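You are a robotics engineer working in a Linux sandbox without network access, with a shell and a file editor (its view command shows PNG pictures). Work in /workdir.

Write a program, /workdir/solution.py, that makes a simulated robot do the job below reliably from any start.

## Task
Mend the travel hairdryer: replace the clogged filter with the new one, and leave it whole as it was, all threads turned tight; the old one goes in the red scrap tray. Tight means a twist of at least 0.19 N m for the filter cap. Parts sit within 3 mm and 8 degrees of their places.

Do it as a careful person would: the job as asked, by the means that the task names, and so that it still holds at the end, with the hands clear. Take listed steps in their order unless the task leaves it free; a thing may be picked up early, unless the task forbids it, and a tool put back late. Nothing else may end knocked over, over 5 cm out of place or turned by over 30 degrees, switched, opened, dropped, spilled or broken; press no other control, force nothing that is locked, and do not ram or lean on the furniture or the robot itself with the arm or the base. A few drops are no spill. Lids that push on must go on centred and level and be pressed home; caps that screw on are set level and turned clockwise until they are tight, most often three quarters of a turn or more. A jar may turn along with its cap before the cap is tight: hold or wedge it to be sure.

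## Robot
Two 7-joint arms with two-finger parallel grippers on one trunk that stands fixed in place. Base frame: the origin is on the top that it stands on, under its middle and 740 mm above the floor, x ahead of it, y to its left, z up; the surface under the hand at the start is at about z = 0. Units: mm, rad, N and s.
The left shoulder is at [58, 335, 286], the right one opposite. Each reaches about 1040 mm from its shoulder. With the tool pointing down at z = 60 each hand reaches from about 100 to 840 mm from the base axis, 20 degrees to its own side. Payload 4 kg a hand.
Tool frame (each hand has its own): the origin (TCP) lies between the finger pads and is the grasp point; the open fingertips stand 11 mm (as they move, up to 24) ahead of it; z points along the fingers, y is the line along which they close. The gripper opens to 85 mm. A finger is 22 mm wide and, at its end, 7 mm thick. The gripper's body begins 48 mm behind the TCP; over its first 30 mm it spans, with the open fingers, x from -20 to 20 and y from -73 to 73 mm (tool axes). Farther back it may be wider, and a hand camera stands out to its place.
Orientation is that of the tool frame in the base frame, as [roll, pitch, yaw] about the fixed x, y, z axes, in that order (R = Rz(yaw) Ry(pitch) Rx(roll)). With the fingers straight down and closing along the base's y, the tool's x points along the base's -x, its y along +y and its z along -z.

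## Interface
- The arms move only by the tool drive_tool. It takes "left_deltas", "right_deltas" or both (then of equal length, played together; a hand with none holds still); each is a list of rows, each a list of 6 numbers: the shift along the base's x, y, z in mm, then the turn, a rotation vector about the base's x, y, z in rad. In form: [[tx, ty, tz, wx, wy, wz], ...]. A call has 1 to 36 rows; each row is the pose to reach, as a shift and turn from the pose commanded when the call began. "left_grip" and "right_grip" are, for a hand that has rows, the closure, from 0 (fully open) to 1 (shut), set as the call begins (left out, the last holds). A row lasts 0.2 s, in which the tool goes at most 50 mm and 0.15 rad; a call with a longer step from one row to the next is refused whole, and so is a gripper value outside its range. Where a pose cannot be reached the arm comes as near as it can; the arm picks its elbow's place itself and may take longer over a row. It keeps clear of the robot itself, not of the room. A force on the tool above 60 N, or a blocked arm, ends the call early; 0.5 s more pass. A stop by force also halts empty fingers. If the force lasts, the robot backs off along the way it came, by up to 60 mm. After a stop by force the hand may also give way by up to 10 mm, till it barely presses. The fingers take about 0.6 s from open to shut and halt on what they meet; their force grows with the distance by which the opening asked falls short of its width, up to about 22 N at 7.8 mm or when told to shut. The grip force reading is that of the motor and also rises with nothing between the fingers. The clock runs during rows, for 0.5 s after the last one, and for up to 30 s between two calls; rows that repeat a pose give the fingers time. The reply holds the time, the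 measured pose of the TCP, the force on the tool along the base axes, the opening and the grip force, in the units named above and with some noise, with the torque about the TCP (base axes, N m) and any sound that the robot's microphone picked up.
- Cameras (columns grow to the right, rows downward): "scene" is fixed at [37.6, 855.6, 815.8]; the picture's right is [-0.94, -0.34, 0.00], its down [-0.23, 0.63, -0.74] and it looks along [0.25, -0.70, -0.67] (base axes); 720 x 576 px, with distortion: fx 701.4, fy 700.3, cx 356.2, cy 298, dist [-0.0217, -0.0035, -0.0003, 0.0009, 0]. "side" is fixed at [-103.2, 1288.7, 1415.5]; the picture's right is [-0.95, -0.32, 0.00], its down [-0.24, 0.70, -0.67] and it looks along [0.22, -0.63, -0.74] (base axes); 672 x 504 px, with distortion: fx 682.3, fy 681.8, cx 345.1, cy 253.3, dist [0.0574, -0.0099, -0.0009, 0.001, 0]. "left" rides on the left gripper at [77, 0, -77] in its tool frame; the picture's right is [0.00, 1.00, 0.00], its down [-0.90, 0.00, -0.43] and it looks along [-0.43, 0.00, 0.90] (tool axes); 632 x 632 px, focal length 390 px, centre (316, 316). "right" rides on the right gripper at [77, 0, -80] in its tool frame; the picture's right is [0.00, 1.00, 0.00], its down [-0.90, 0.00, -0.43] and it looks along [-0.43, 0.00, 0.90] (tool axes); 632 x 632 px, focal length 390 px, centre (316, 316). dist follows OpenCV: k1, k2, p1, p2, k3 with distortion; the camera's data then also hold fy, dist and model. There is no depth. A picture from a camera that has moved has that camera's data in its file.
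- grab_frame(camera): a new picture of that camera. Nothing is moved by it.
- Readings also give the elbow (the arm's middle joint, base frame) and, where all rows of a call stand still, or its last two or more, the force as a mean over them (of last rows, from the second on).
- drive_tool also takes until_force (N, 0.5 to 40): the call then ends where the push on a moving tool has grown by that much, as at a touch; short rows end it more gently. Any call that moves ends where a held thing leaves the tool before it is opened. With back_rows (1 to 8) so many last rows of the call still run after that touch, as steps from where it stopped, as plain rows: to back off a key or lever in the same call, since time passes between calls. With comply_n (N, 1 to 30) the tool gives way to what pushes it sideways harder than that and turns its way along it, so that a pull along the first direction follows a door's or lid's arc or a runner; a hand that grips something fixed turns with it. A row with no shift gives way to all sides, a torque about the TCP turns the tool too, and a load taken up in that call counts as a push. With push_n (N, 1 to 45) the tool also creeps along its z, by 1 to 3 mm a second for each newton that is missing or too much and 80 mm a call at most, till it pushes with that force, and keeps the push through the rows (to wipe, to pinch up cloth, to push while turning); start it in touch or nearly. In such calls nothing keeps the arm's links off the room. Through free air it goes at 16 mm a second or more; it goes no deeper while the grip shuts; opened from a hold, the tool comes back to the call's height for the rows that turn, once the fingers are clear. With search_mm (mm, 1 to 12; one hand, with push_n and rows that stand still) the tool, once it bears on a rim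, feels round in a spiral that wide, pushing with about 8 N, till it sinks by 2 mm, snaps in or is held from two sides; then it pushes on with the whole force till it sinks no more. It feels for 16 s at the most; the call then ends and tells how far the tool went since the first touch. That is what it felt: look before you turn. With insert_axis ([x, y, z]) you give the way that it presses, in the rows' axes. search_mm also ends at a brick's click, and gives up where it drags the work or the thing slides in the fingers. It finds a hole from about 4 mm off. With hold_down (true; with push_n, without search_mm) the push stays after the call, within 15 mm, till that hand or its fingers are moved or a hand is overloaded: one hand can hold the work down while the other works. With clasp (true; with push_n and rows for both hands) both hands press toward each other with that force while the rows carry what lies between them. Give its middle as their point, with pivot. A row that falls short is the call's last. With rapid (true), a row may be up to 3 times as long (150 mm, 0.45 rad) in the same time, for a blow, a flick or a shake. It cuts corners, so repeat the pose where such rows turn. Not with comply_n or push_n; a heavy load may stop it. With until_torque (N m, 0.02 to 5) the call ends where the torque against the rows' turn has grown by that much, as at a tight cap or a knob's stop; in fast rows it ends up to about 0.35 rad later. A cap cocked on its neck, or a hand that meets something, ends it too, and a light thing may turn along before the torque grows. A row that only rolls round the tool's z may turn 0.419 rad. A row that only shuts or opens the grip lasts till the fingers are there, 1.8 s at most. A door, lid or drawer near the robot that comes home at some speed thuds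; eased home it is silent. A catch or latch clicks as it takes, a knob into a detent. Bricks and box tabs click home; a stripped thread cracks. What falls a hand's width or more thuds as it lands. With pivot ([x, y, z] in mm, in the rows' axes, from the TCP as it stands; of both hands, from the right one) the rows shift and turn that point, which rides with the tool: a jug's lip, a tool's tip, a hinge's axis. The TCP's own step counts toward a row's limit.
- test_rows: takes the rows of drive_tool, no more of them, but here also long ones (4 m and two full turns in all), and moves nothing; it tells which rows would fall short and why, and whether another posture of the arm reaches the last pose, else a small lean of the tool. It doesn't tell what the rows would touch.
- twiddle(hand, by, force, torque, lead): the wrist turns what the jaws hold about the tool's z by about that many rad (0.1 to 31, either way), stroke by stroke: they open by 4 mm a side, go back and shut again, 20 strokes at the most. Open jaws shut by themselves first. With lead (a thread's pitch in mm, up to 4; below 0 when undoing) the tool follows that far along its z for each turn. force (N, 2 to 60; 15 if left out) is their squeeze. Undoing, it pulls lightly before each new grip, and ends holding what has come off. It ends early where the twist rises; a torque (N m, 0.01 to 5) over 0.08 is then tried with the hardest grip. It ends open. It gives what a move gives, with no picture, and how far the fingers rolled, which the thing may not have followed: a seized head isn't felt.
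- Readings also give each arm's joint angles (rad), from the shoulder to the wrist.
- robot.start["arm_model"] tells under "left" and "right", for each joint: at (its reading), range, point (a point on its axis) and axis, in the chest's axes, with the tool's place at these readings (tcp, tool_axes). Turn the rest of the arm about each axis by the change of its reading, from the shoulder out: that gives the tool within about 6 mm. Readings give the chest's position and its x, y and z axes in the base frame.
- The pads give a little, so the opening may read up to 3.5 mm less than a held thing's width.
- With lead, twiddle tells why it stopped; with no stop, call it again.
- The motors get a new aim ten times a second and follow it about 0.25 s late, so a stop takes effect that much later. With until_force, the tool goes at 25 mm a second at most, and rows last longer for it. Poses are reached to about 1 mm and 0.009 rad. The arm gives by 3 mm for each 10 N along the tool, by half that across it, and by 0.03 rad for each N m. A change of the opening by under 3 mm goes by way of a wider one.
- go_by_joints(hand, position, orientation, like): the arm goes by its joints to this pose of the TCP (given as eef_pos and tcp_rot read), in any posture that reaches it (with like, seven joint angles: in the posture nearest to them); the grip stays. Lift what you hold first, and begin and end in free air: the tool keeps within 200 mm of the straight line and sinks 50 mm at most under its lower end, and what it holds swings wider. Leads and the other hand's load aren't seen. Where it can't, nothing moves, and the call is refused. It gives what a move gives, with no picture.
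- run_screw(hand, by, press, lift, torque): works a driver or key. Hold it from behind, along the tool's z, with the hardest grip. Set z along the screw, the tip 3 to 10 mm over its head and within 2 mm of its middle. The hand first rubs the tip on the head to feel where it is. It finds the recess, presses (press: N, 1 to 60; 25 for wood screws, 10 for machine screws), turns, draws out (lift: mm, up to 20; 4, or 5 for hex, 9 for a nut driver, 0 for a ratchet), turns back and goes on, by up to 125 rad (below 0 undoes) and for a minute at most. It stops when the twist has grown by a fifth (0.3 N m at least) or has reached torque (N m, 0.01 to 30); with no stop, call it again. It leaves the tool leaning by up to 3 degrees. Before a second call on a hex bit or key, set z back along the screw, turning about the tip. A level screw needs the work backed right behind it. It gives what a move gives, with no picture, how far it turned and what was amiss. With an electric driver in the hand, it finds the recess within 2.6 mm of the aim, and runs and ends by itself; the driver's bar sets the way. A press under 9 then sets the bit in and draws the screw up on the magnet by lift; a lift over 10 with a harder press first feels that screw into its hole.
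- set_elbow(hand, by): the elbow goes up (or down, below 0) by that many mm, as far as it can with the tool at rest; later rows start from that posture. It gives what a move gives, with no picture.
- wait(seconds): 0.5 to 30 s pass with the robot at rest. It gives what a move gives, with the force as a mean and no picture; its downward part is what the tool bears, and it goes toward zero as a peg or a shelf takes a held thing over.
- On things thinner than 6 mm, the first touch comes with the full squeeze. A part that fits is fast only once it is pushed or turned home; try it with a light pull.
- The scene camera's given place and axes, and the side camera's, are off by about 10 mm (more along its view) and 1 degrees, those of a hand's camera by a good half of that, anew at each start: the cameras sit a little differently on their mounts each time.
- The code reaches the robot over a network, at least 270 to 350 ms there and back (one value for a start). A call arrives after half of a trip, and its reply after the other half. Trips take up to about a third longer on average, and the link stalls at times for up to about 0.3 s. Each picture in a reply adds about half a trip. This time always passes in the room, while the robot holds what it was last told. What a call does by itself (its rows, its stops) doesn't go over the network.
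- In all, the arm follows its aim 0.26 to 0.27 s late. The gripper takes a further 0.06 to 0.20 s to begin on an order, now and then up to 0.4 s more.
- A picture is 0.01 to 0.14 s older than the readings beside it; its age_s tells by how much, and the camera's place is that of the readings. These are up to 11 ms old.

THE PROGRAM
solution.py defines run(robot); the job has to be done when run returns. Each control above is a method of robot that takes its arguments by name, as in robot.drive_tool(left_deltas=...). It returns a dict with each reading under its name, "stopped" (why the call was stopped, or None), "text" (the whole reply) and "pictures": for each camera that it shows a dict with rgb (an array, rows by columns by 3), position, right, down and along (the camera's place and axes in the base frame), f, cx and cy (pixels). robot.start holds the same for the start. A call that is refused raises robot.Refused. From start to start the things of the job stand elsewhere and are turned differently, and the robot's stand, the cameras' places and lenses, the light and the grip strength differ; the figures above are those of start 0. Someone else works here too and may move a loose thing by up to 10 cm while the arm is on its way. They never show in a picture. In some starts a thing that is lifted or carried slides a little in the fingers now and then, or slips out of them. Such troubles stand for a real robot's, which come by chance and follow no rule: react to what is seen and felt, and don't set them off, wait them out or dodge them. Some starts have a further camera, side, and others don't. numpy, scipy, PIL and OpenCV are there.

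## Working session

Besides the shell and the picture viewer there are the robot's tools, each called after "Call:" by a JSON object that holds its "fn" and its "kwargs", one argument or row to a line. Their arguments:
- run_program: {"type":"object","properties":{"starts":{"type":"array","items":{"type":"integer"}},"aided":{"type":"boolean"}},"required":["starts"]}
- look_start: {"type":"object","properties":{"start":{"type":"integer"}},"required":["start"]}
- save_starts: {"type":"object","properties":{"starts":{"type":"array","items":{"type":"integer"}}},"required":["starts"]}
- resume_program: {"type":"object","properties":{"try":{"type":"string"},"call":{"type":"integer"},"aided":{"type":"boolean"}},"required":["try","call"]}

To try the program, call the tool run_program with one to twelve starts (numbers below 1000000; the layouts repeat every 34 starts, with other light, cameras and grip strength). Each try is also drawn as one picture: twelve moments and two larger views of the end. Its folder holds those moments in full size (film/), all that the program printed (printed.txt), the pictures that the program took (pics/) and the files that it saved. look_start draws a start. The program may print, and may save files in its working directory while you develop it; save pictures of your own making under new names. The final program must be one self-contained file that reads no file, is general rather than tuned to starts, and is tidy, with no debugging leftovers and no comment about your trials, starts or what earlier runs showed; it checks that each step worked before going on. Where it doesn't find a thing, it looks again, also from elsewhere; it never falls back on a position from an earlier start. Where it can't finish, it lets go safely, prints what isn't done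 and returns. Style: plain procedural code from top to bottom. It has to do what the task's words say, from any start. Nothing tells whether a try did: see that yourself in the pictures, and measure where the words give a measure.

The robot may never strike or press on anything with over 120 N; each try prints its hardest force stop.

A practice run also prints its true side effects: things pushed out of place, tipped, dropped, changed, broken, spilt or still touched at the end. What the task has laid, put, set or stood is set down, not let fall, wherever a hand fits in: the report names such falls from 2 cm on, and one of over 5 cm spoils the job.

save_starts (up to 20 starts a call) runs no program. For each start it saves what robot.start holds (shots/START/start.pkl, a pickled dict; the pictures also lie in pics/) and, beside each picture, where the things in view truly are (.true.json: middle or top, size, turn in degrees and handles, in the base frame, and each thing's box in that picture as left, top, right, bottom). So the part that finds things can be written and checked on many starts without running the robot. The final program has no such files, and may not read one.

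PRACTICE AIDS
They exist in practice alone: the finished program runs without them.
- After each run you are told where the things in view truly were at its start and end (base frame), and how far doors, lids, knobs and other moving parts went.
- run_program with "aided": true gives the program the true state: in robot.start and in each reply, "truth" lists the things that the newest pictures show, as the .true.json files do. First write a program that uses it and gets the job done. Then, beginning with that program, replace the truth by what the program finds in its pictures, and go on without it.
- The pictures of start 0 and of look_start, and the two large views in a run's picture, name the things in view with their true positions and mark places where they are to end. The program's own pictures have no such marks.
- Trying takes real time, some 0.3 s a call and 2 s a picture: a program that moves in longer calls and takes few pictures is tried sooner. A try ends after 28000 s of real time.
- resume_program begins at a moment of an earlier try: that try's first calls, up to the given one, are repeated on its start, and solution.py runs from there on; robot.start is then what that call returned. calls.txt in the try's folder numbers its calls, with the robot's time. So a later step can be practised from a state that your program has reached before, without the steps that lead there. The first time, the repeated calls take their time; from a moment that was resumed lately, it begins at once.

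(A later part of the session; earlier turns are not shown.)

```bash
cd /workdir; cat > summ.py <<'E'
import pickle,json,glob,numpy as np
for s in range(40):
    st=pickle.load(open(f'shots/{s}/start.pkl','rb'))
    T={}
    for f in glob.glob(f'shots/{s}/pics/*.true.json'):
        for t in json.load(open(f))['things']:
            T[t['name']]=t
    def g(n):
        t=T.get(n)
        return None if t is None else (t.get('centre'),t['yaw'])
    print(s,list(st['pictures']),'L',st['left_eef_pos'],'R',st['right_eef_pos'],'chest',st.get('chest position'), 'scene',np.round(st['pictures']['scene']['position']))
    for n in ['filter cap','travel dryer','new filter','red scrap tray','dryer leaflet']:
        print('    ',n,g(n),T.get(n,{}).get('size'))
    print('    ',sorted(T))
E
python3 summ.py; python3 -c "
import pickle
st=pickle.load(open('shots/0/start.pkl','rb'))
for k,v in st.items():
    if k!='pictures': print(k,v)
"
```

```text
0 ['scene', 'right', 'left', 'side'] L [409.9, 577.1, 322.8] R [375.3, 27.1, 349.9] chest [-0.1, -0.1, 285.8] scene [ 38. 856. 816.]
     filter cap ([203.0, 303.0, 151.0], 0.0) [57.0, 57.0, 31.0]
     travel dryer ([268.0, 303.0, 77.0], 0.0) [193.0, 62.0, 134.0]
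     new filter ([302.0, 376.0, 11.0], -34.0) [38.0, 38.0, 22.0]
     red scrap tray ([225.0, 138.0, 13.0], -98.0) [110.0, 85.0, 25.0]
     dryer leaflet ([566.0, 179.0, 133.0], -95.0) [420.0, 193.0, 265.0]
     ['brush body', 'clogged filter', 'dryer leaflet', 'filter cap', 'hairbrush leaflet', 'long pin row', 'new filter', 'red scrap tray', 'scrap tray', 'short pin row', 'travel dryer']
1 ['scene', 'right', 'left', 'side'] L [402.7, 480.4, 378.7] R [371.6, 58.1, 300.1] chest [0.1, 0.0, 285.7] scene [-153. -248.  775.]
     filter cap ([203.0, 303.0, 151.0], 0.0) [57.0, 57.0, 31.0]
     travel dryer ([268.0, 303.0, 77.0], 0.0) [193.0, 62.0, 134.0]
     new filter ([165.0, 219.0, 11.0], 170.0) [38.0, 38.0, 22.0]
     red scrap tray ([175.0, 101.0, 13.0], -87.0) [110.0, 85.0, 25.0]
     dryer leaflet ([508.0, 188.0, 133.0], -88.0) [420.0, 193.0, 265.0]
     ['brush body', 'clogged filter', 'dryer leaflet', 'filter cap', 'hairbrush leaflet', 'long pin row', 'new filter', 'red scrap tray', 'scrap tray', 'short pin row', 'travel dryer']
2 ['scene', 'right', 'left', 'side'] L [407.9, 475.1, 415.7] R [373.4, 45.9, 358.7] chest [0.2, -0.0, 285.7] scene [-218. -225.  716.]
     filter cap ([253.0, 303.0, 151.0], 0.0) [57.0, 57.0, 31.0]
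     travel dryer ([318.0, 303.0, 77.0], 0.0) [193.0, 62.0, 134.0]
     new filter ([347.0, 215.0, 11.0], -56.0) [38.0, 38.0, 22.0]
     red scrap tray ([218.0, 134.0, 13.0], -82.0) [110.0, 85.0, 25.0]
     dryer leaflet ([633.0, 189.0, 133.0], -90.0) [420.0, 193.0, 265.0]
     ['brush body', 'clogged filter', 'dryer leaflet', 'filter cap', 'long pin row', 'new filter', 'red scrap tray', 'scrap tray', 'short pin row', 'travel dryer']
3 ['scene', 'right', 'left', 'side'] L [62.2, 676.3, 323.9] R [368.9, 72.4, 321.4] chest [-0.0, 0.1, 285.9] scene [-598. 1077.  923.]
     filter cap ([153.0, 553.0, 151.0], 0.0) [57.0, 57.0, 31.0]
     travel dryer ([218.0, 553.0, 77.0], 0.0) [193.0, 62.0, 134.0]
     new filter ([39.0, 584.0, 11.0], 145.0) [38.0, 38.0, 22.0]
     red scrap tray None None
     dryer leaflet None None
     ['brush body', 'brush grip', 'clogged filter', 'filter cap', 'hairbrush leaflet', 'long pin row', 'new filter', 'peg block', 'scrap tray', 'short pin row', 'travel dryer']
4 ['scene', 'right', 'left', 'side'] L [358.0, 476.1, 395.9] R [374.9, 35.1, 300.1] chest [0.0, 0.0, 285.8] scene [-274. -229.  706.]
     filter cap ([203.0, 303.0, 151.0], 0.0) [57.0, 57.0, 31.0]
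     travel dryer ([268.0, 303.0, 77.0], 0.0) [193.0, 62.0, 134.0]
     new filter ([328.0, 190.0, 11.0], 65.0) [38.0, 38.0, 22.0]
     red scrap tray ([153.0, 185.0, 13.0], -99.0) [110.0, 85.0, 25.0]
     dryer leaflet ([525.0, 192.0, 133.0], -91.0) [420.0, 193.0, 265.0]
     ['brush body', 'clogged filter', 'dryer leaflet', 'filter cap', 'hairbrush leaflet', 'long pin row', 'new filter', 'red scrap tray', 'scrap tray', 'short pin row', 'travel dryer']
5 ['scene', 'right', 'left', 'side'] L [62.1, 676.3, 367.3] R [459.4, 20.1, 359.9] chest [-0.1, -0.0, 285.9] scene [-320. 1214. 1024.]
     filter cap ([153.0, 553.0, 151.0], 0.0) [57.0, 57.0, 31.0]
     travel dryer ([218.0, 553.0, 77.0], 0.0) [193.0, 62.0, 134.0]
     new filter ([64.0, 586.0, 11.0], -123.0) [38.0, 38.0, 22.0]
     red scrap tray None None
     dryer leaflet None None
     ['brush grip', 'clogged filter', 'filter cap', 'hairbrush leaflet', 'long pin row', 'new filter', 'scrap tray', 'short pin row', 'travel dryer']
6 ['scene', 'right', 'left', 'side'] L [62.1, 676.6, 322.2] R [375.4, 22.9, 352.2] chest [0.1, 0.1, 285.9] scene [ -55. -162.  862.]
     filter cap ([153.0, 553.0, 151.0], 0.0) [57.0, 57.0, 31.0]
     travel dryer ([218.0, 553.0, 77.0], 0.0) [193.0, 62.0, 134.0]
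     new filter ([330.0, 428.0, 11.0], -6.0) [38.0, 38.0, 22.0]
     red scrap tray ([200.0, 403.0, 13.0], -96.0) [110.0, 85.0, 25.0]
     dryer leaflet None None
     ['brush body', 'brush grip', 'clogged filter', 'filter cap', 'hairbrush leaflet', 'long pin row', 'new filter', 'peg block', 'red scrap tray', 'scrap tray', 'short pin row', 'travel dryer']
7 ['scene', 'right', 'left', 'side'] L [361.4, 521.1, 366.0] R [376.0, 3.2, 354.0] chest [-0.1, -0.2, 285.8] scene [-423. -500. 1459.]
     filter cap ([203.0, 303.0, 151.0], 0.0) [57.0, 57.0, 31.0]
     travel dryer ([268.0, 303.0, 77.0], 0.0) [193.0, 62.0, 134.0]
     new filter ([334.0, 229.0, 11.0], -91.0) [38.0, 38.0, 22.0]
     red scrap tray ([178.0, 127.0, 13.0], -79.0) [110.0, 85.0, 25.0]
     dryer leaflet ([582.0, 189.0, 133.0], -90.0) [420.0, 193.0, 265.0]
     ['brush body', 'clogged filter', 'dryer leaflet', 'filter cap', 'hairbrush leaflet', 'long pin row', 'new filter', 'red scrap tray', 'scrap tray', 'short pin row', 'travel dryer']
8 ['scene', 'right', 'left', 'side'] L [349.0, 466.4, 390.5] R [375.2, 30.1, 300.2] chest [-0.1, 0.1, 285.8] scene [-233. -254.  701.]
     filter cap ([203.0, 303.0, 151.0], 0.0) [57.0, 57.0, 31.0]
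     travel dryer ([268.0, 303.0, 77.0], 0.0) [193.0, 62.0, 134.0]
     new filter ([333.0, 185.0, 11.0], -98.0) [38.0, 38.0, 22.0]
     red scrap tray ([210.0, 138.0, 13.0], -104.0) [110.0, 85.0, 25.0]
     dryer leaflet ([575.0, 174.0, 133.0], -88.0) [420.0, 193.0, 265.0]
     ['brush body', 'clogged filter', 'dryer leaflet', 'filter cap', 'hairbrush leaflet', 'long pin row', 'new filter', 'red scrap tray', 'scrap tray', 'short pin row', 'travel dryer']
9 ['scene', 'right', 'left', 'side'] L [366.9, 448.3, 400.4] R [375.3, 28.5, 339.8] chest [0.0, -0.1, 285.9] scene [ 59. 814. 779.]
     filter cap ([203.0, 303.0, 151.0], 0.0) [57.0, 57.0, 31.0]
     travel dryer ([268.0, 303.0, 77.0], 0.0) [193.0, 62.0, 134.0]
     new filter ([301.0, 376.0, 11.0], -95.0) [38.0, 38.0, 22.0]
     red scrap tray ([230.0, 184.0, 13.0], 113.0) [110.0, 85.0, 25.0]
     dryer leaflet ([569.0, 181.0, 133.0], -87.0) [420.0, 193.0, 265.0]
     ['brush body', 'clogged filter', 'dryer leaflet', 'filter cap', 'hairbrush leaflet', 'long pin row', 'new filter', 'red scrap tray', 'scrap tray', 'short pin row', 'travel dryer']
10 ['scene', 'right', 'left', 'side'] L [380.4, 535.1, 391.6] R [372.7, 51.9, 349.2] chest [-0.1, 0.0, 285.8] scene [ -83. -143.  896.]
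     filter cap ([203.0, 303.0, 151.0], 0.0) [57.0, 57.0, 31.0]
     travel dryer ([268.0, 303.0, 77.0], 0.0) [193.0, 62.0, 134.0]
     new filter ([316.0, 215.0, 11.0], -120.0) [38.0, 38.0, 22.0]
     red scrap tray ([178.0, 188.0, 13.0], -69.0) [110.0, 85.0, 25.0]
     dryer leaflet ([573.0, 178.0, 133.0], -91.0) [420.0, 193.0, 265.0]
     ['brush body', 'clogged filter', 'dryer leaflet', 'filter cap', 'long pin row', 'new filter', 'red scrap tray', 'scrap tray', 'short pin row', 'travel dryer']
11 ['scene', 'right', 'left', 'side'] L [371.5, 495.4, 397.5] R [372.0, 56.5, 358.4] chest [0.1, -0.1, 285.7] scene [ -78. -370.  721.]
     filter cap ([203.0, 303.0, 151.0], 0.0) [57.0, 57.0, 31.0]
     travel dryer ([268.0, 303.0, 77.0], 0.0) [193.0, 62.0, 134.0]
     new filter ([271.0, 221.0, 11.0], 87.0) [38.0, 38.0, 22.0]
     red scrap tray ([121.0, 165.0, 13.0], -10.0) [110.0, 85.0, 25.0]
     dryer leaflet ([557.0, 189.0, 133.0], -90.0) [420.0, 193.0, 265.0]
     ['clogged filter', 'dryer leaflet', 'filter cap', 'long pin row', 'new filter', 'red scrap tray', 'scrap tray', 'short pin row', 'travel dryer']
12 ['scene', 'right', 'left', 'side'] L [313.8, 443.7, 423.5] R [376.0, 12.5, 300.1] chest [0.1, -0.2, 286.0] scene [-204. -239.  781.]
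     filter cap ([203.0, 303.0, 151.0], 0.0) [57.0, 57.0, 31.0]
     travel dryer ([268.0, 303.0, 77.0], 0.0) [193.0, 62.0, 134.0]
     new filter ([272.0, 171.0, 11.0], -93.0) [38.0, 38.0, 22.0]
     red scrap tray ([141.0, 190.0, 13.0], -109.0) [110.0, 85.0, 25.0]
     dryer leaflet ([568.0, 190.0, 133.0], -90.0) [420.0, 193.0, 265.0]
     ['brush body', 'clogged filter', 'dryer leaflet', 'filter cap', 'hairbrush leaflet', 'long pin row', 'new filter', 'red scrap tray', 'scrap tray', 'short pin row', 'travel dryer']
13 ['scene', 'right', 'left', 'side'] L [418.6, 632.1, 344.7] R [459.9, 0.1, 364.9] chest [0.1, 0.0, 285.8] scene [ -86. -281.  790.]
     filter cap ([203.0, 303.0, 151.0], 0.0) [57.0, 57.0, 31.0]
     travel dryer None None
     new filter ([304.0, 165.0, 11.0], -124.0) [38.0, 38.0, 22.0]
     red scrap tray None None
     dryer leaflet ([520.0, 175.0, 133.0], -91.0) [420.0, 193.0, 265.0]
     ['clogged filter', 'dryer leaflet', 'filter cap', 'hairbrush leaflet', 'long pin row', 'new filter', 'scrap tray', 'short pin row']
14 ['scene', 'right', 'left', 'side'] L [423.3, 517.3, 330.4] R [374.0, 39.7, 331.9] chest [0.1, -0.0, 285.7] scene [-353. -383. 1038.]
     filter cap ([203.0, 303.0, 151.0], 0.0) [57.0, 57.0, 31.0]
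     travel dryer ([268.0, 303.0, 77.0], 0.0) [193.0, 62.0, 134.0]
     new filter ([367.0, 209.0, 11.0], -100.0) [38.0, 38.0, 22.0]
     red scrap tray ([166.0, 163.0, 13.0], -105.0) [110.0, 85.0, 25.0]
     dryer leaflet ([563.0, 188.0, 133.0], -92.0) [420.0, 193.0, 265.0]
     ['brush body', 'clogged filter', 'dryer leaflet', 'filter cap', 'hairbrush leaflet', 'long pin row', 'new filter', 'red scrap tray', 'scrap tray', 'short pin row', 'travel dryer']
15 ['scene', 'right', 'left', 'side'] L [62.0, 676.5, 328.4] R [376.3, 0.3, 345.8] chest [0.1, 0.0, 286.0] scene [425. 824. 896.]
     filter cap ([153.0, 553.0, 151.0], 0.0) [57.0, 57.0, 31.0]
     travel dryer ([218.0, 553.0, 77.0], 0.0) [193.0, 62.0, 134.0]
     new filter ([275.0, 433.0, 11.0], -16.0) [38.0, 38.0, 22.0]
     red scrap tray ([31.0, 498.0, 13.0], 79.0) [110.0, 85.0, 25.0]
     dryer leaflet None None
     ['brush body', 'brush grip', 'clogged filter', 'filter cap', 'hairbrush leaflet', 'long pin row', 'new filter', 'peg block', 'red scrap tray', 'scrap tray', 'short pin row', 'travel dryer']
16 ['scene', 'right', 'left', 'side'] L [405.2, 490.9, 341.9] R [371.7, 58.0, 300.1] chest [0.1, 0.0, 285.6] scene [ -97. -204.  871.]
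     filter cap ([203.0, 303.0, 151.0], 0.0) [57.0, 57.0, 31.0]
     travel dryer ([268.0, 303.0, 77.0], 0.0) [193.0, 62.0, 134.0]
     new filter ([285.0, 189.0, 11.0], 176.0) [38.0, 38.0, 22.0]
     red scrap tray ([129.0, 184.0, 13.0], -55.0) [110.0, 85.0, 25.0]
     dryer leaflet ([562.0, 180.0, 133.0], -91.0) [420.0, 193.0, 265.0]
     ['brush body', 'clogged filter', 'dryer leaflet', 'filter cap', 'hairbrush leaflet', 'long pin row', 'new filter', 'red scrap tray', 'scrap tray', 'short pin row', 'travel dryer']
17 ['scene', 'right', 'left', 'side'] L [61.8, 675.6, 351.7] R [371.4, 59.6, 300.2] chest [-0.0, 0.1, 285.7] scene [ 132. 1078.  707.]
     filter cap ([153.0, 553.0, 151.0], 0.0) [57.0, 57.0, 31.0]
     travel dryer ([218.0, 553.0, 77.0], 0.0) [193.0, 62.0, 134.0]
     new filter ([212.0, 383.0, 11.0], 142.0) [38.0, 38.0, 22.0]
     red scrap tray ([42.0, 504.0, 13.0], 180.0) [110.0, 85.0, 25.0]
     dryer leaflet None None
     ['brush body', 'brush grip', 'clogged filter', 'filter cap', 'hairbrush leaflet', 'long pin row', 'new filter', 'red scrap tray', 'scrap tray', 'short pin row', 'travel dryer']
18 ['scene', 'right', 'left', 'side'] L [444.9, 481.3, 363.9] R [452.8, 80.0, 360.7] chest [0.1, 0.0, 285.8] scene [-255. -247.  682.]
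     filter cap ([203.0, 303.0, 151.0], 0.0) [57.0, 57.0, 31.0]
     travel dryer ([268.0, 303.0, 77.0], 0.0) [193.0, 62.0, 134.0]
     new filter ([349.0, 202.0, 11.0], -151.0) [38.0, 38.0, 22.0]
     red scrap tray ([217.0, 187.0, 13.0], 180.0) [110.0, 85.0, 25.0]
     dryer leaflet ([582.0, 171.0, 133.0], -90.0) [420.0, 193.0, 265.0]
     ['clogged filter', 'dryer leaflet', 'filter cap', 'long pin row', 'new filter', 'red scrap tray', 'scrap tray', 'short pin row', 'travel dryer']
19 ['scene', 'right', 'left', 'side'] L [61.8, 675.5, 332.4] R [369.4, 71.8, 415.2] chest [0.1, 0.0, 285.9] scene [-194. -402. 1067.]
     filter cap ([153.0, 553.0, 151.0], 0.0) [57.0, 57.0, 31.0]
     travel dryer ([218.0, 553.0, 77.0], 0.0) [193.0, 62.0, 134.0]
     new filter ([348.0, 477.0, 11.0], 77.0) [38.0, 38.0, 22.0]
     red scrap tray None None
     dryer leaflet None None
     ['clogged filter', 'filter cap', 'hairbrush leaflet', 'long pin row', 'new filter', 'scrap tray', 'short pin row', 'travel dryer']
20 ['scene', 'right', 'left', 'side'] L [385.1, 454.7, 374.2] R [369.8, 69.9, 424.1] chest [-0.1, -0.1, 285.7] scene [ 61. 789. 814.]
     filter cap ([253.0, 303.0, 151.0], 0.0) [57.0, 57.0, 31.0]
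     travel dryer ([318.0, 303.0, 77.0], 0.0) [193.0, 62.0, 134.0]
     new filter ([210.0, 178.0, 11.0], -99.0) [38.0, 38.0, 22.0]
     red scrap tray ([359.0, 189.0, 13.0], -35.0) [110.0, 85.0, 25.0]
     dryer leaflet ([601.0, 191.0, 133.0], -90.0) [420.0, 193.0, 265.0]
     ['clogged filter', 'dryer leaflet', 'filter cap', 'long pin row', 'new filter', 'red scrap tray', 'scrap tray', 'travel dryer']
21 ['scene', 'right', 'left', 'side'] L [366.6, 481.6, 387.0] R [371.1, 61.3, 300.0] chest [0.0, 0.1, 285.9] scene [-266. -504.  981.]
     filter cap ([203.0, 303.0, 151.0], 0.0) [57.0, 57.0, 31.0]
     travel dryer ([268.0, 303.0, 77.0], 0.0) [193.0, 62.0, 134.0]
     new filter ([337.0, 218.0, 11.0], -110.0) [38.0, 38.0, 22.0]
     red scrap tray ([175.0, 127.0, 13.0], -57.0) [110.0, 85.0, 25.0]
     dryer leaflet ([573.0, 177.0, 133.0], -93.0) [420.0, 193.0, 265.0]
     ['brush body', 'clogged filter', 'dryer leaflet', 'filter cap', 'hairbrush leaflet', 'long pin row', 'new filter', 'red scrap tray', 'scrap tray', 'short pin row', 'travel dryer']
22 ['scene', 'right', 'left', 'side'] L [342.2, 422.1, 427.0] R [451.9, 85.9, 337.5] chest [0.0, 0.1, 285.9] scene [-360. -620.  770.]
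     filter cap ([203.0, 303.0, 151.0], 0.0) [57.0, 57.0, 31.0]
     travel dryer ([268.0, 303.0, 77.0], 0.0) [193.0, 62.0, 134.0]
     new filter ([199.0, 65.0, 11.0], 36.0) [38.0, 38.0, 22.0]
     red scrap tray ([196.0, 178.0, 13.0], -14.0) [110.0, 85.0, 25.0]
     dryer leaflet ([581.0, 183.0, 133.0], -90.0) [420.0, 193.0, 265.0]
     ['clogged filter', 'dryer leaflet', 'filter cap', 'long pin row', 'new filter', 'red scrap tray', 'scrap tray', 'short pin row', 'travel dryer']
23 ['scene', 'right', 'left', 'side'] L [61.8, 675.6, 411.1] R [373.5, 45.9, 320.4] chest [0.0, -0.0, 285.9] scene [-353.  875.  648.]
     filter cap ([153.0, 553.0, 151.0], 0.0) [57.0, 57.0, 31.0]
     travel dryer ([218.0, 553.0, 77.0], 0.0) [193.0, 62.0, 134.0]
     new filter ([202.0, 625.0, 11.0], -72.0) [38.0, 38.0, 22.0]
     red scrap tray None None
     dryer leaflet None None
     ['brush body', 'brush grip', 'clogged filter', 'filter cap', 'hairbrush leaflet', 'long pin row', 'new filter', 'peg block', 'scrap tray', 'short pin row', 'travel dryer']
24 ['scene', 'right', 'left', 'side'] L [451.9, 525.4, 334.6] R [372.6, 49.8, 370.6] chest [-0.1, -0.1, 285.8] scene [ 11. 775. 851.]
     filter cap ([203.0, 303.0, 151.0], 0.0) [57.0, 57.0, 31.0]
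     travel dryer ([268.0, 303.0, 77.0], 0.0) [193.0, 62.0, 134.0]
     new filter ([381.0, 192.0, 11.0], -102.0) [38.0, 38.0, 22.0]
     red scrap tray ([193.0, 179.0, 13.0], -59.0) [110.0, 85.0, 25.0]
     dryer leaflet ([558.0, 184.0, 133.0], -94.0) [420.0, 193.0, 265.0]
     ['clogged filter', 'dryer leaflet', 'filter cap', 'long pin row', 'new filter', 'red scrap tray', 'scrap tray', 'short pin row', 'travel dryer']
25 ['scene', 'right', 'left', 'side'] L [396.4, 442.4, 426.5] R [376.3, 1.5, 300.0] chest [-0.1, 0.2, 285.9] scene [ -37. -366.  768.]
     filter cap ([203.0, 303.0, 151.0], 0.0) [57.0, 57.0, 31.0]
     travel dryer ([268.0, 303.0, 77.0], 0.0) [193.0, 62.0, 134.0]
     new filter ([366.0, 216.0, 11.0], -4.0) [38.0, 38.0, 22.0]
     red scrap tray ([121.0, 186.0, 13.0], -90.0) [110.0, 85.0, 25.0]
     dryer leaflet ([535.0, 178.0, 133.0], -88.0) [420.0, 193.0, 265.0]
     ['brush body', 'clogged filter', 'dryer leaflet', 'filter cap', 'hairbrush leaflet', 'long pin row', 'new filter', 'red scrap tray', 'scrap tray', 'short pin row', 'travel dryer']
26 ['scene', 'right', 'left', 'side'] L [62.2, 676.4, 384.7] R [376.0, 9.2, 299.8] chest [-0.1, -0.2, 285.8] scene [-599. 1188. 1364.]
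     filter cap ([153.0, 553.0, 151.0], 0.0) [57.0, 57.0, 31.0]
     travel dryer ([218.0, 553.0, 77.0], 0.0) [193.0, 62.0, 134.0]
     new filter ([153.0, 629.0, 11.0], 77.0) [38.0, 38.0, 22.0]
     red scrap tray None None
     dryer leaflet None None
     ['brush body', 'brush grip', 'clogged filter', 'filter cap', 'hairbrush leaflet', 'long pin row', 'new filter', 'peg block', 'scrap tray', 'short pin row', 'travel dryer']
27 ['scene', 'right', 'left', 'side'] L [406.7, 559.2, 321.3] R [372.5, 52.1, 339.1] chest [-0.1, 0.1, 285.6] scene [-264. -427. 1023.]
     filter cap ([253.0, 303.0, 151.0], 0.0) [57.0, 57.0, 31.0]
     travel dryer ([318.0, 303.0, 77.0], 0.0) [193.0, 62.0, 134.0]
     new filter ([350.0, 178.0, 11.0], -22.0) [38.0, 38.0, 22.0]
     red scrap tray ([240.0, 153.0, 13.0], -99.0) [110.0, 85.0, 25.0]
     dryer leaflet ([601.0, 184.0, 133.0], -89.0) [420.0, 193.0, 265.0]
     ['brush body', 'clogged filter', 'dryer leaflet', 'filter cap', 'long pin row', 'new filter', 'red scrap tray', 'scrap tray', 'short pin row', 'travel dryer']
28 ['scene', 'right', 'left', 'side'] L [404.8, 480.6, 347.7] R [369.2, 72.3, 365.8] chest [0.2, -0.1, 285.9] scene [-384. -507.  881.]
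     filter cap ([203.0, 303.0, 151.0], 0.0) [57.0, 57.0, 31.0]
     travel dryer ([268.0, 303.0, 77.0], 0.0) [193.0, 62.0, 134.0]
     new filter ([351.0, 190.0, 11.0], 134.0) [38.0, 38.0, 22.0]
     red scrap tray ([203.0, 124.0, 13.0], 52.0) [110.0, 85.0, 25.0]
     dryer leaflet ([555.0, 181.0, 133.0], -90.0) [420.0, 193.0, 265.0]
     ['clogged filter', 'dryer leaflet', 'filter cap', 'long pin row', 'new filter', 'red scrap tray', 'scrap tray', 'short pin row', 'travel dryer']
29 ['scene', 'right', 'left', 'side'] L [362.0, 542.7, 361.5] R [375.1, 30.7, 300.1] chest [-0.2, 0.1, 285.9] scene [-129. -361.  650.]
     filter cap ([203.0, 303.0, 151.0], 0.0) [57.0, 57.0, 31.0]
     travel dryer ([268.0, 303.0, 77.0], 0.0) [193.0, 62.0, 134.0]
     new filter ([373.0, 196.0, 11.0], 161.0) [38.0, 38.0, 22.0]
     red scrap tray ([183.0, 104.0, 13.0], 171.0) [110.0, 85.0, 25.0]
     dryer leaflet ([576.0, 188.0, 133.0], -89.0) [420.0, 193.0, 265.0]
     ['brush body', 'clogged filter', 'dryer leaflet', 'filter cap', 'hairbrush leaflet', 'long pin row', 'new filter', 'red scrap tray', 'scrap tray', 'short pin row', 'travel dryer']
30 ['scene', 'right', 'left', 'side'] L [62.3, 677.1, 352.3] R [373.0, 48.3, 334.4] chest [-0.0, 0.1, 285.6] scene [-320.  807.  820.]
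     filter cap ([153.0, 553.0, 151.0], 0.0) [57.0, 57.0, 31.0]
     travel dryer ([218.0, 553.0, 77.0], 0.0) [193.0, 62.0, 134.0]
     new filter ([96.0, 631.0, 11.0], -45.0) [38.0, 38.0, 22.0]
     red scrap tray None None
     dryer leaflet None None
     ['brush body', 'brush grip', 'clogged filter', 'filter cap', 'hairbrush leaflet', 'long pin row', 'new filter', 'peg block', 'scrap tray', 'short pin row', 'travel dryer']
31 ['scene', 'right', 'left', 'side'] L [337.1, 519.7, 400.4] R [374.2, 39.0, 355.5] chest [-0.1, 0.0, 286.0] scene [-123. 1233.  843.]
     filter cap ([203.0, 303.0, 151.0], 0.0) [57.0, 57.0, 31.0]
     travel dryer ([268.0, 303.0, 77.0], 0.0) [193.0, 62.0, 134.0]
     new filter ([308.0, 142.0, 11.0], 123.0) [38.0, 38.0, 22.0]
     red scrap tray ([198.0, 172.0, 13.0], -103.0) [110.0, 85.0, 25.0]
     dryer leaflet ([581.0, 183.0, 133.0], -90.0) [420.0, 193.0, 265.0]
     ['brush body', 'clogged filter', 'dryer leaflet', 'filter cap', 'long pin row', 'new filter', 'red scrap tray', 'scrap tray', 'short pin row', 'travel dryer']
32 ['scene', 'right', 'left', 'side'] L [400.3, 599.6, 332.7] R [455.5, 63.3, 364.0] chest [-0.1, 0.1, 285.7] scene [  18. -168.  923.]
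     filter cap ([203.0, 303.0, 151.0], 0.0) [57.0, 57.0, 31.0]
     travel dryer ([268.0, 303.0, 77.0], 0.0) [193.0, 62.0, 134.0]
     new filter ([385.0, 156.0, 11.0], 175.0) [38.0, 38.0, 22.0]
     red scrap tray None None
     dryer leaflet ([577.0, 187.0, 133.0], -90.0) [420.0, 193.0, 265.0]
     ['clogged filter', 'dryer leaflet', 'filter cap', 'hairbrush leaflet', 'long pin row', 'new filter', 'scrap tray', 'short pin row', 'travel dryer']
33 ['scene', 'right', 'left', 'side'] L [377.9, 500.5, 405.8] R [375.0, 29.3, 300.0] chest [0.0, 0.0, 285.7] scene [-299. -310. 1115.]
     filter cap ([203.0, 303.0, 151.0], 0.0) [57.0, 57.0, 31.0]
     travel dryer ([268.0, 303.0, 77.0], 0.0) [193.0, 62.0, 134.0]
     new filter ([295.0, 201.0, 11.0], -176.0) [38.0, 38.0, 22.0]
     red scrap tray ([158.0, 112.0, 13.0], 22.0) [110.0, 85.0, 25.0]
     dryer leaflet ([541.0, 187.0, 133.0], -94.0) [420.0, 193.0, 265.0]
     ['brush body', 'clogged filter', 'dryer leaflet', 'filter cap', 'hairbrush leaflet', 'long pin row', 'new filter', 'red scrap tray', 'scrap tray', 'short pin row', 'travel dryer']
34 ['scene', 'right', 'left', 'side'] L [436.1, 450.7, 374.9] R [374.6, 33.9, 356.1] chest [-0.0, 0.2, 285.8] scene [-32. 781. 750.]
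     filter cap ([203.0, 303.0, 151.0], 0.0) [57.0, 57.0, 31.0]
     travel dryer ([268.0, 303.0, 77.0], 0.0) [193.0, 62.0, 134.0]
     new filter ([302.0, 376.0, 11.0], -34.0) [38.0, 38.0, 22.0]
     red scrap tray ([225.0, 138.0, 13.0], -98.0) [110.0, 85.0, 25.0]
     dryer leaflet ([566.0, 179.0, 133.0], -95.0) [420.0, 193.0, 265.0]
     ['brush body', 'clogged filter', 'dryer leaflet', 'filter cap', 'long pin row', 'new filter', 'red scrap tray', 'scrap tray', 'short pin row', 'travel dryer']
35 ['scene', 'right', 'left', 'side'] L [407.0, 608.5, 331.0] R [452.2, 83.7, 331.0] chest [-0.0, 0.0, 285.8] scene [ -62. -324.  704.]
     filter cap ([203.0, 303.0, 151.0], 0.0) [57.0, 57.0, 31.0]
     travel dryer ([268.0, 303.0, 77.0], 0.0) [193.0, 62.0, 134.0]
     new filter ([165.0, 219.0, 11.0], 170.0) [38.0, 38.0, 22.0]
     red scrap tray ([175.0, 101.0, 13.0], -87.0) [110.0, 85.0, 25.0]
     dryer leaflet ([508.0, 188.0, 133.0], -88.0) [420.0, 193.0, 265.0]
     ['clogged filter', 'dryer leaflet', 'filter cap', 'hairbrush leaflet', 'long pin row', 'new filter', 'red scrap tray', 'scrap tray', 'short pin row', 'travel dryer']
36 ['scene', 'right', 'left', 'side'] L [374.9, 459.5, 364.0] R [371.1, 61.4, 331.7] chest [0.1, -0.1, 285.7] scene [ -46. -254.  811.]
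     filter cap ([253.0, 303.0, 151.0], 0.0) [57.0, 57.0, 31.0]
     travel dryer ([318.0, 303.0, 77.0], 0.0) [193.0, 62.0, 134.0]
     new filter ([347.0, 215.0, 11.0], -56.0) [38.0, 38.0, 22.0]
     red scrap tray ([218.0, 134.0, 13.0], -82.0) [110.0, 85.0, 25.0]
     dryer leaflet ([633.0, 189.0, 133.0], -90.0) [420.0, 193.0, 265.0]
     ['brush body', 'clogged filter', 'dryer leaflet', 'filter cap', 'long pin row', 'new filter', 'red scrap tray', 'scrap tray', 'short pin row', 'travel dryer']
37 ['scene', 'right', 'left', 'side'] L [62.6, 677.3, 376.6] R [373.5, 45.5, 383.4] chest [-0.1, -0.1, 285.9] scene [-923. 1646. 1600.]
     filter cap ([153.0, 553.0, 151.0], 0.0) [57.0, 57.0, 31.0]
     travel dryer ([218.0, 553.0, 77.0], 0.0) [193.0, 62.0, 134.0]
     new filter ([39.0, 584.0, 11.0], 145.0) [38.0, 38.0, 22.0]
     red scrap tray None None
     dryer leaflet None None
     ['brush body', 'brush grip', 'clogged filter', 'filter cap', 'hairbrush leaflet', 'long pin row', 'new filter', 'scrap tray', 'short pin row', 'travel dryer']
38 ['scene', 'right', 'left', 'side'] L [380.1, 498.7, 406.6] R [371.6, 58.0, 361.0] chest [-0.1, -0.0, 285.9] scene [-376. -326. 1073.]
     filter cap ([203.0, 303.0, 151.0], 0.0) [57.0, 57.0, 31.0]
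     travel dryer ([268.0, 303.0, 77.0], 0.0) [193.0, 62.0, 134.0]
     new filter ([328.0, 190.0, 11.0], 65.0) [38.0, 38.0, 22.0]
     red scrap tray ([153.0, 185.0, 13.0], -99.0) [110.0, 85.0, 25.0]
     dryer leaflet ([525.0, 192.0, 133.0], -91.0) [420.0, 193.0, 265.0]
     ['clogged filter', 'dryer leaflet', 'filter cap', 'long pin row', 'new filter', 'red scrap tray', 'scrap tray', 'short pin row', 'travel dryer']
39 ['scene', 'right', 'left', 'side'] L [62.1, 676.4, 381.8] R [375.6, 22.5, 379.8] chest [0.1, 0.1, 285.8] scene [491. 820. 865.]
     filter cap ([153.0, 553.0, 151.0], 0.0) [57.0, 57.0, 31.0]
     travel dryer ([218.0, 553.0, 77.0], 0.0) [193.0, 62.0, 134.0]
     new filter ([64.0, 586.0, 11.0], -123.0) [38.0, 38.0, 22.0]
     red scrap tray None None
     dryer leaflet None None
     ['brush grip', 'clogged filter', 'filter cap', 'hairbrush leaflet', 'long pin row', 'new filter', 'scrap tray', 'short pin row', 'travel dryer']
stopped None
text t: 0.0
left_eef_pos: [409.9, 577.1, 322.8]
left_tcp_rot: [3.141, 0.0, 3.141]
left_wrist_force: [-1.3, -0.2, 0.2]
left_moment: [0.02, 0.01, 0.02]
left_gripper_width: 85.2
left_grasp_force: 0.1
left_joint angles: [-0.33, 0.291, 0.396, 1.478, -0.113, 1.395, -2.41]
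left_elbow: [176.2, 374.3, 689.2]
right_eef_pos: [375.3, 27.1, 349.9]
right_tcp_rot: [3.14, 0.0, 3.141]
right_wrist_force: [-1.8, 0.5, 0.1]
right_moment: [-0.01, -0.01, -0.01]
right_gripper_width: 85.1
right_grasp_force: 0.0
right_joint angles: [0.845, 0.394, 0.0, 1.223, 0.0, 1.522, 2.297]
right_elbow: [172.4, -211.7, 675.8]
chest position: [-0.1, -0.1, 285.8]
chest axes: [[1.0, 0.0, 0.0], [0.0, 1.0, 0.0], [0.0, 0.0, 1.0]]
t 0.0
left_eef_pos [409.9, 577.1, 322.8]
left_tcp_rot [3.141, 0.0, 3.141]
left_wrist_force [-1.3, -0.2, 0.2]
left_moment [0.02, 0.01, 0.02]
left_gripper_width 85.2
left_grasp_force 0.1
left_joint angles [-0.33, 0.291, 0.396, 1.478, -0.113, 1.395, -2.41]
left_elbow [176.2, 374.3, 689.2]
right_eef_pos [375.3, 27.1, 349.9]
right_tcp_rot [3.14, 0.0, 3.141]
right_wrist_force [-1.8, 0.5, 0.1]
right_moment [-0.01, -0.01, -0.01]
right_gripper_width 85.1
right_grasp_force 0.0
right_joint angles [0.845, 0.394, 0.0, 1.223, 0.0, 1.522, 2.297]
right_elbow [172.4, -211.7, 675.8]
chest position [-0.1, -0.1, 285.8]
chest axes [[1.0, 0.0, 0.0], [0.0, 1.0, 0.0], [0.0, 0.0, 1.0]]
arm_model {'left': {'at': [-0.32969, 0.29217, 0.39602, 1.4776, -0.1131, 1.39452, -2.411], 'range': [[-3.05433, 3.05433], [-2.19911, 2.19911], [-3.05433, 3.05433], [0.03491, 2.53073], [-3.05433, 3.05433], [-2.04204, 2.04204], [-3.05433, 3.05433]], 'point': [[60.0, 330.0, -128.3], [58.3, 335.1, 0.0], [113.5, 360.7, 201.5], [175.0, 375.6, 402.3], [332.0, 507.7, 365.0], [409.8, 577.1, 346.4], [409.9, 577.0, 179.0]], 'axis': [[0.0, 0.0, -1.0], [-0.3238, 0.9461, 0.0], [0.2725, 0.0933, 0.9576], [-0.6482, 0.7533, 0.1111], [0.7333, 0.6569, -0.1754], [-0.6672, 0.7448, 0.0], [0.0, 0.0, -1.0]], 'slides': [False, False, False, False, False, False, False], 'tcp': [409.9, 577.0, 36.9], 'tool_axes': [[-1.0, 0.0001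, 0.0], [0.0001, 1.0, 0.0], [0.0, 0.0, -1.0]]}, 'right': {'at': [0.84422, 0.39514, -0.0007, 1.22278, 0.00017, 1.52245, 2.29668], 'range': [[-3.05433, 3.05433], [-2.19911, 2.19911], [-3.05433, 3.05433], [0.03491, 2.53073], [-3.05433, 3.05433], [-2.04204, 2.04204], [-3.05433, 3.05433]], 'point': [[60.0, -330.0, -128.3], [64.0, -333.6, 0.0], [122.6, -277.3, 194.2], [171.6, -212.5, 388.4], [305.0, -52.6, 378.6], [375.2, 26.7, 373.6], [375.1, 27.0, 206.1]], 'axis': [[0.0, 0.0, 1.0], [-0.7474, 0.6643, 0.0], [-0.2557, -0.2877, -0.923], [-0.7479, 0.6638, 0.0003], [-0.6631, -0.7471, 0.047], [-0.7479, 0.6638, 0.0002], [-0.0007, -0.0011, 1.0]], 'slides': [False, False, False, False, False, False, False], 'tcp': [375.3, 27.1, 64.1], 'tool_axes': [[-1.0, 0.0, -0.0007], [0.0, 1.0, 0.0011], [0.0007, 0.0011, -1.0]]}}
```

```bash
cd /workdir; mkdir -p my; cat > mont.py <<'E'
import sys,cv2,numpy as np
def mont(files,out,cols=3,w=640,labels=None):
    ims=[]
    for i,f in enumerate(files):
        im=cv2.imread(f) if isinstance(f,str) else f
        s=w/max(im.shape[:2]); im=cv2.resize(im,None,fx=s,fy=s,interpolation=cv2.INTER_AREA if s<1 else cv2.INTER_CUBIC)
        c=np.zeros((w,w,3),np.uint8); c[:im.shape[0],:im.shape[1]]=im[:w,:w]
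        l=labels[i] if labels else (f[-32:] if isinstance(f,str) else str(i))
        cv2.putText(c,str(l),(3,14),0,0.45,(0,255,255),1)
        ims.append(c)
    while len(ims)%cols: ims.append(np.zeros_like(ims[0]))
    cv2.imwrite(out,np.vstack([np.hstack(ims[i:i+cols]) for i in range(0,len(ims),cols)]))
if __name__=='__main__':
    mont(sys.argv[4:],sys.argv[1],int(sys.argv[2]),int(sys.argv[3]))
E
python3 mont.py my/m1.png 3 600 shots/{1,2,3,5,6,15,17,19,23}/pics/000_scene.png; python3 mont.py my/m2.png 3 600 shots/{1,2,3,5,6,15,17,19,23}/pics/000_left.png
```

```text
(no output)
```

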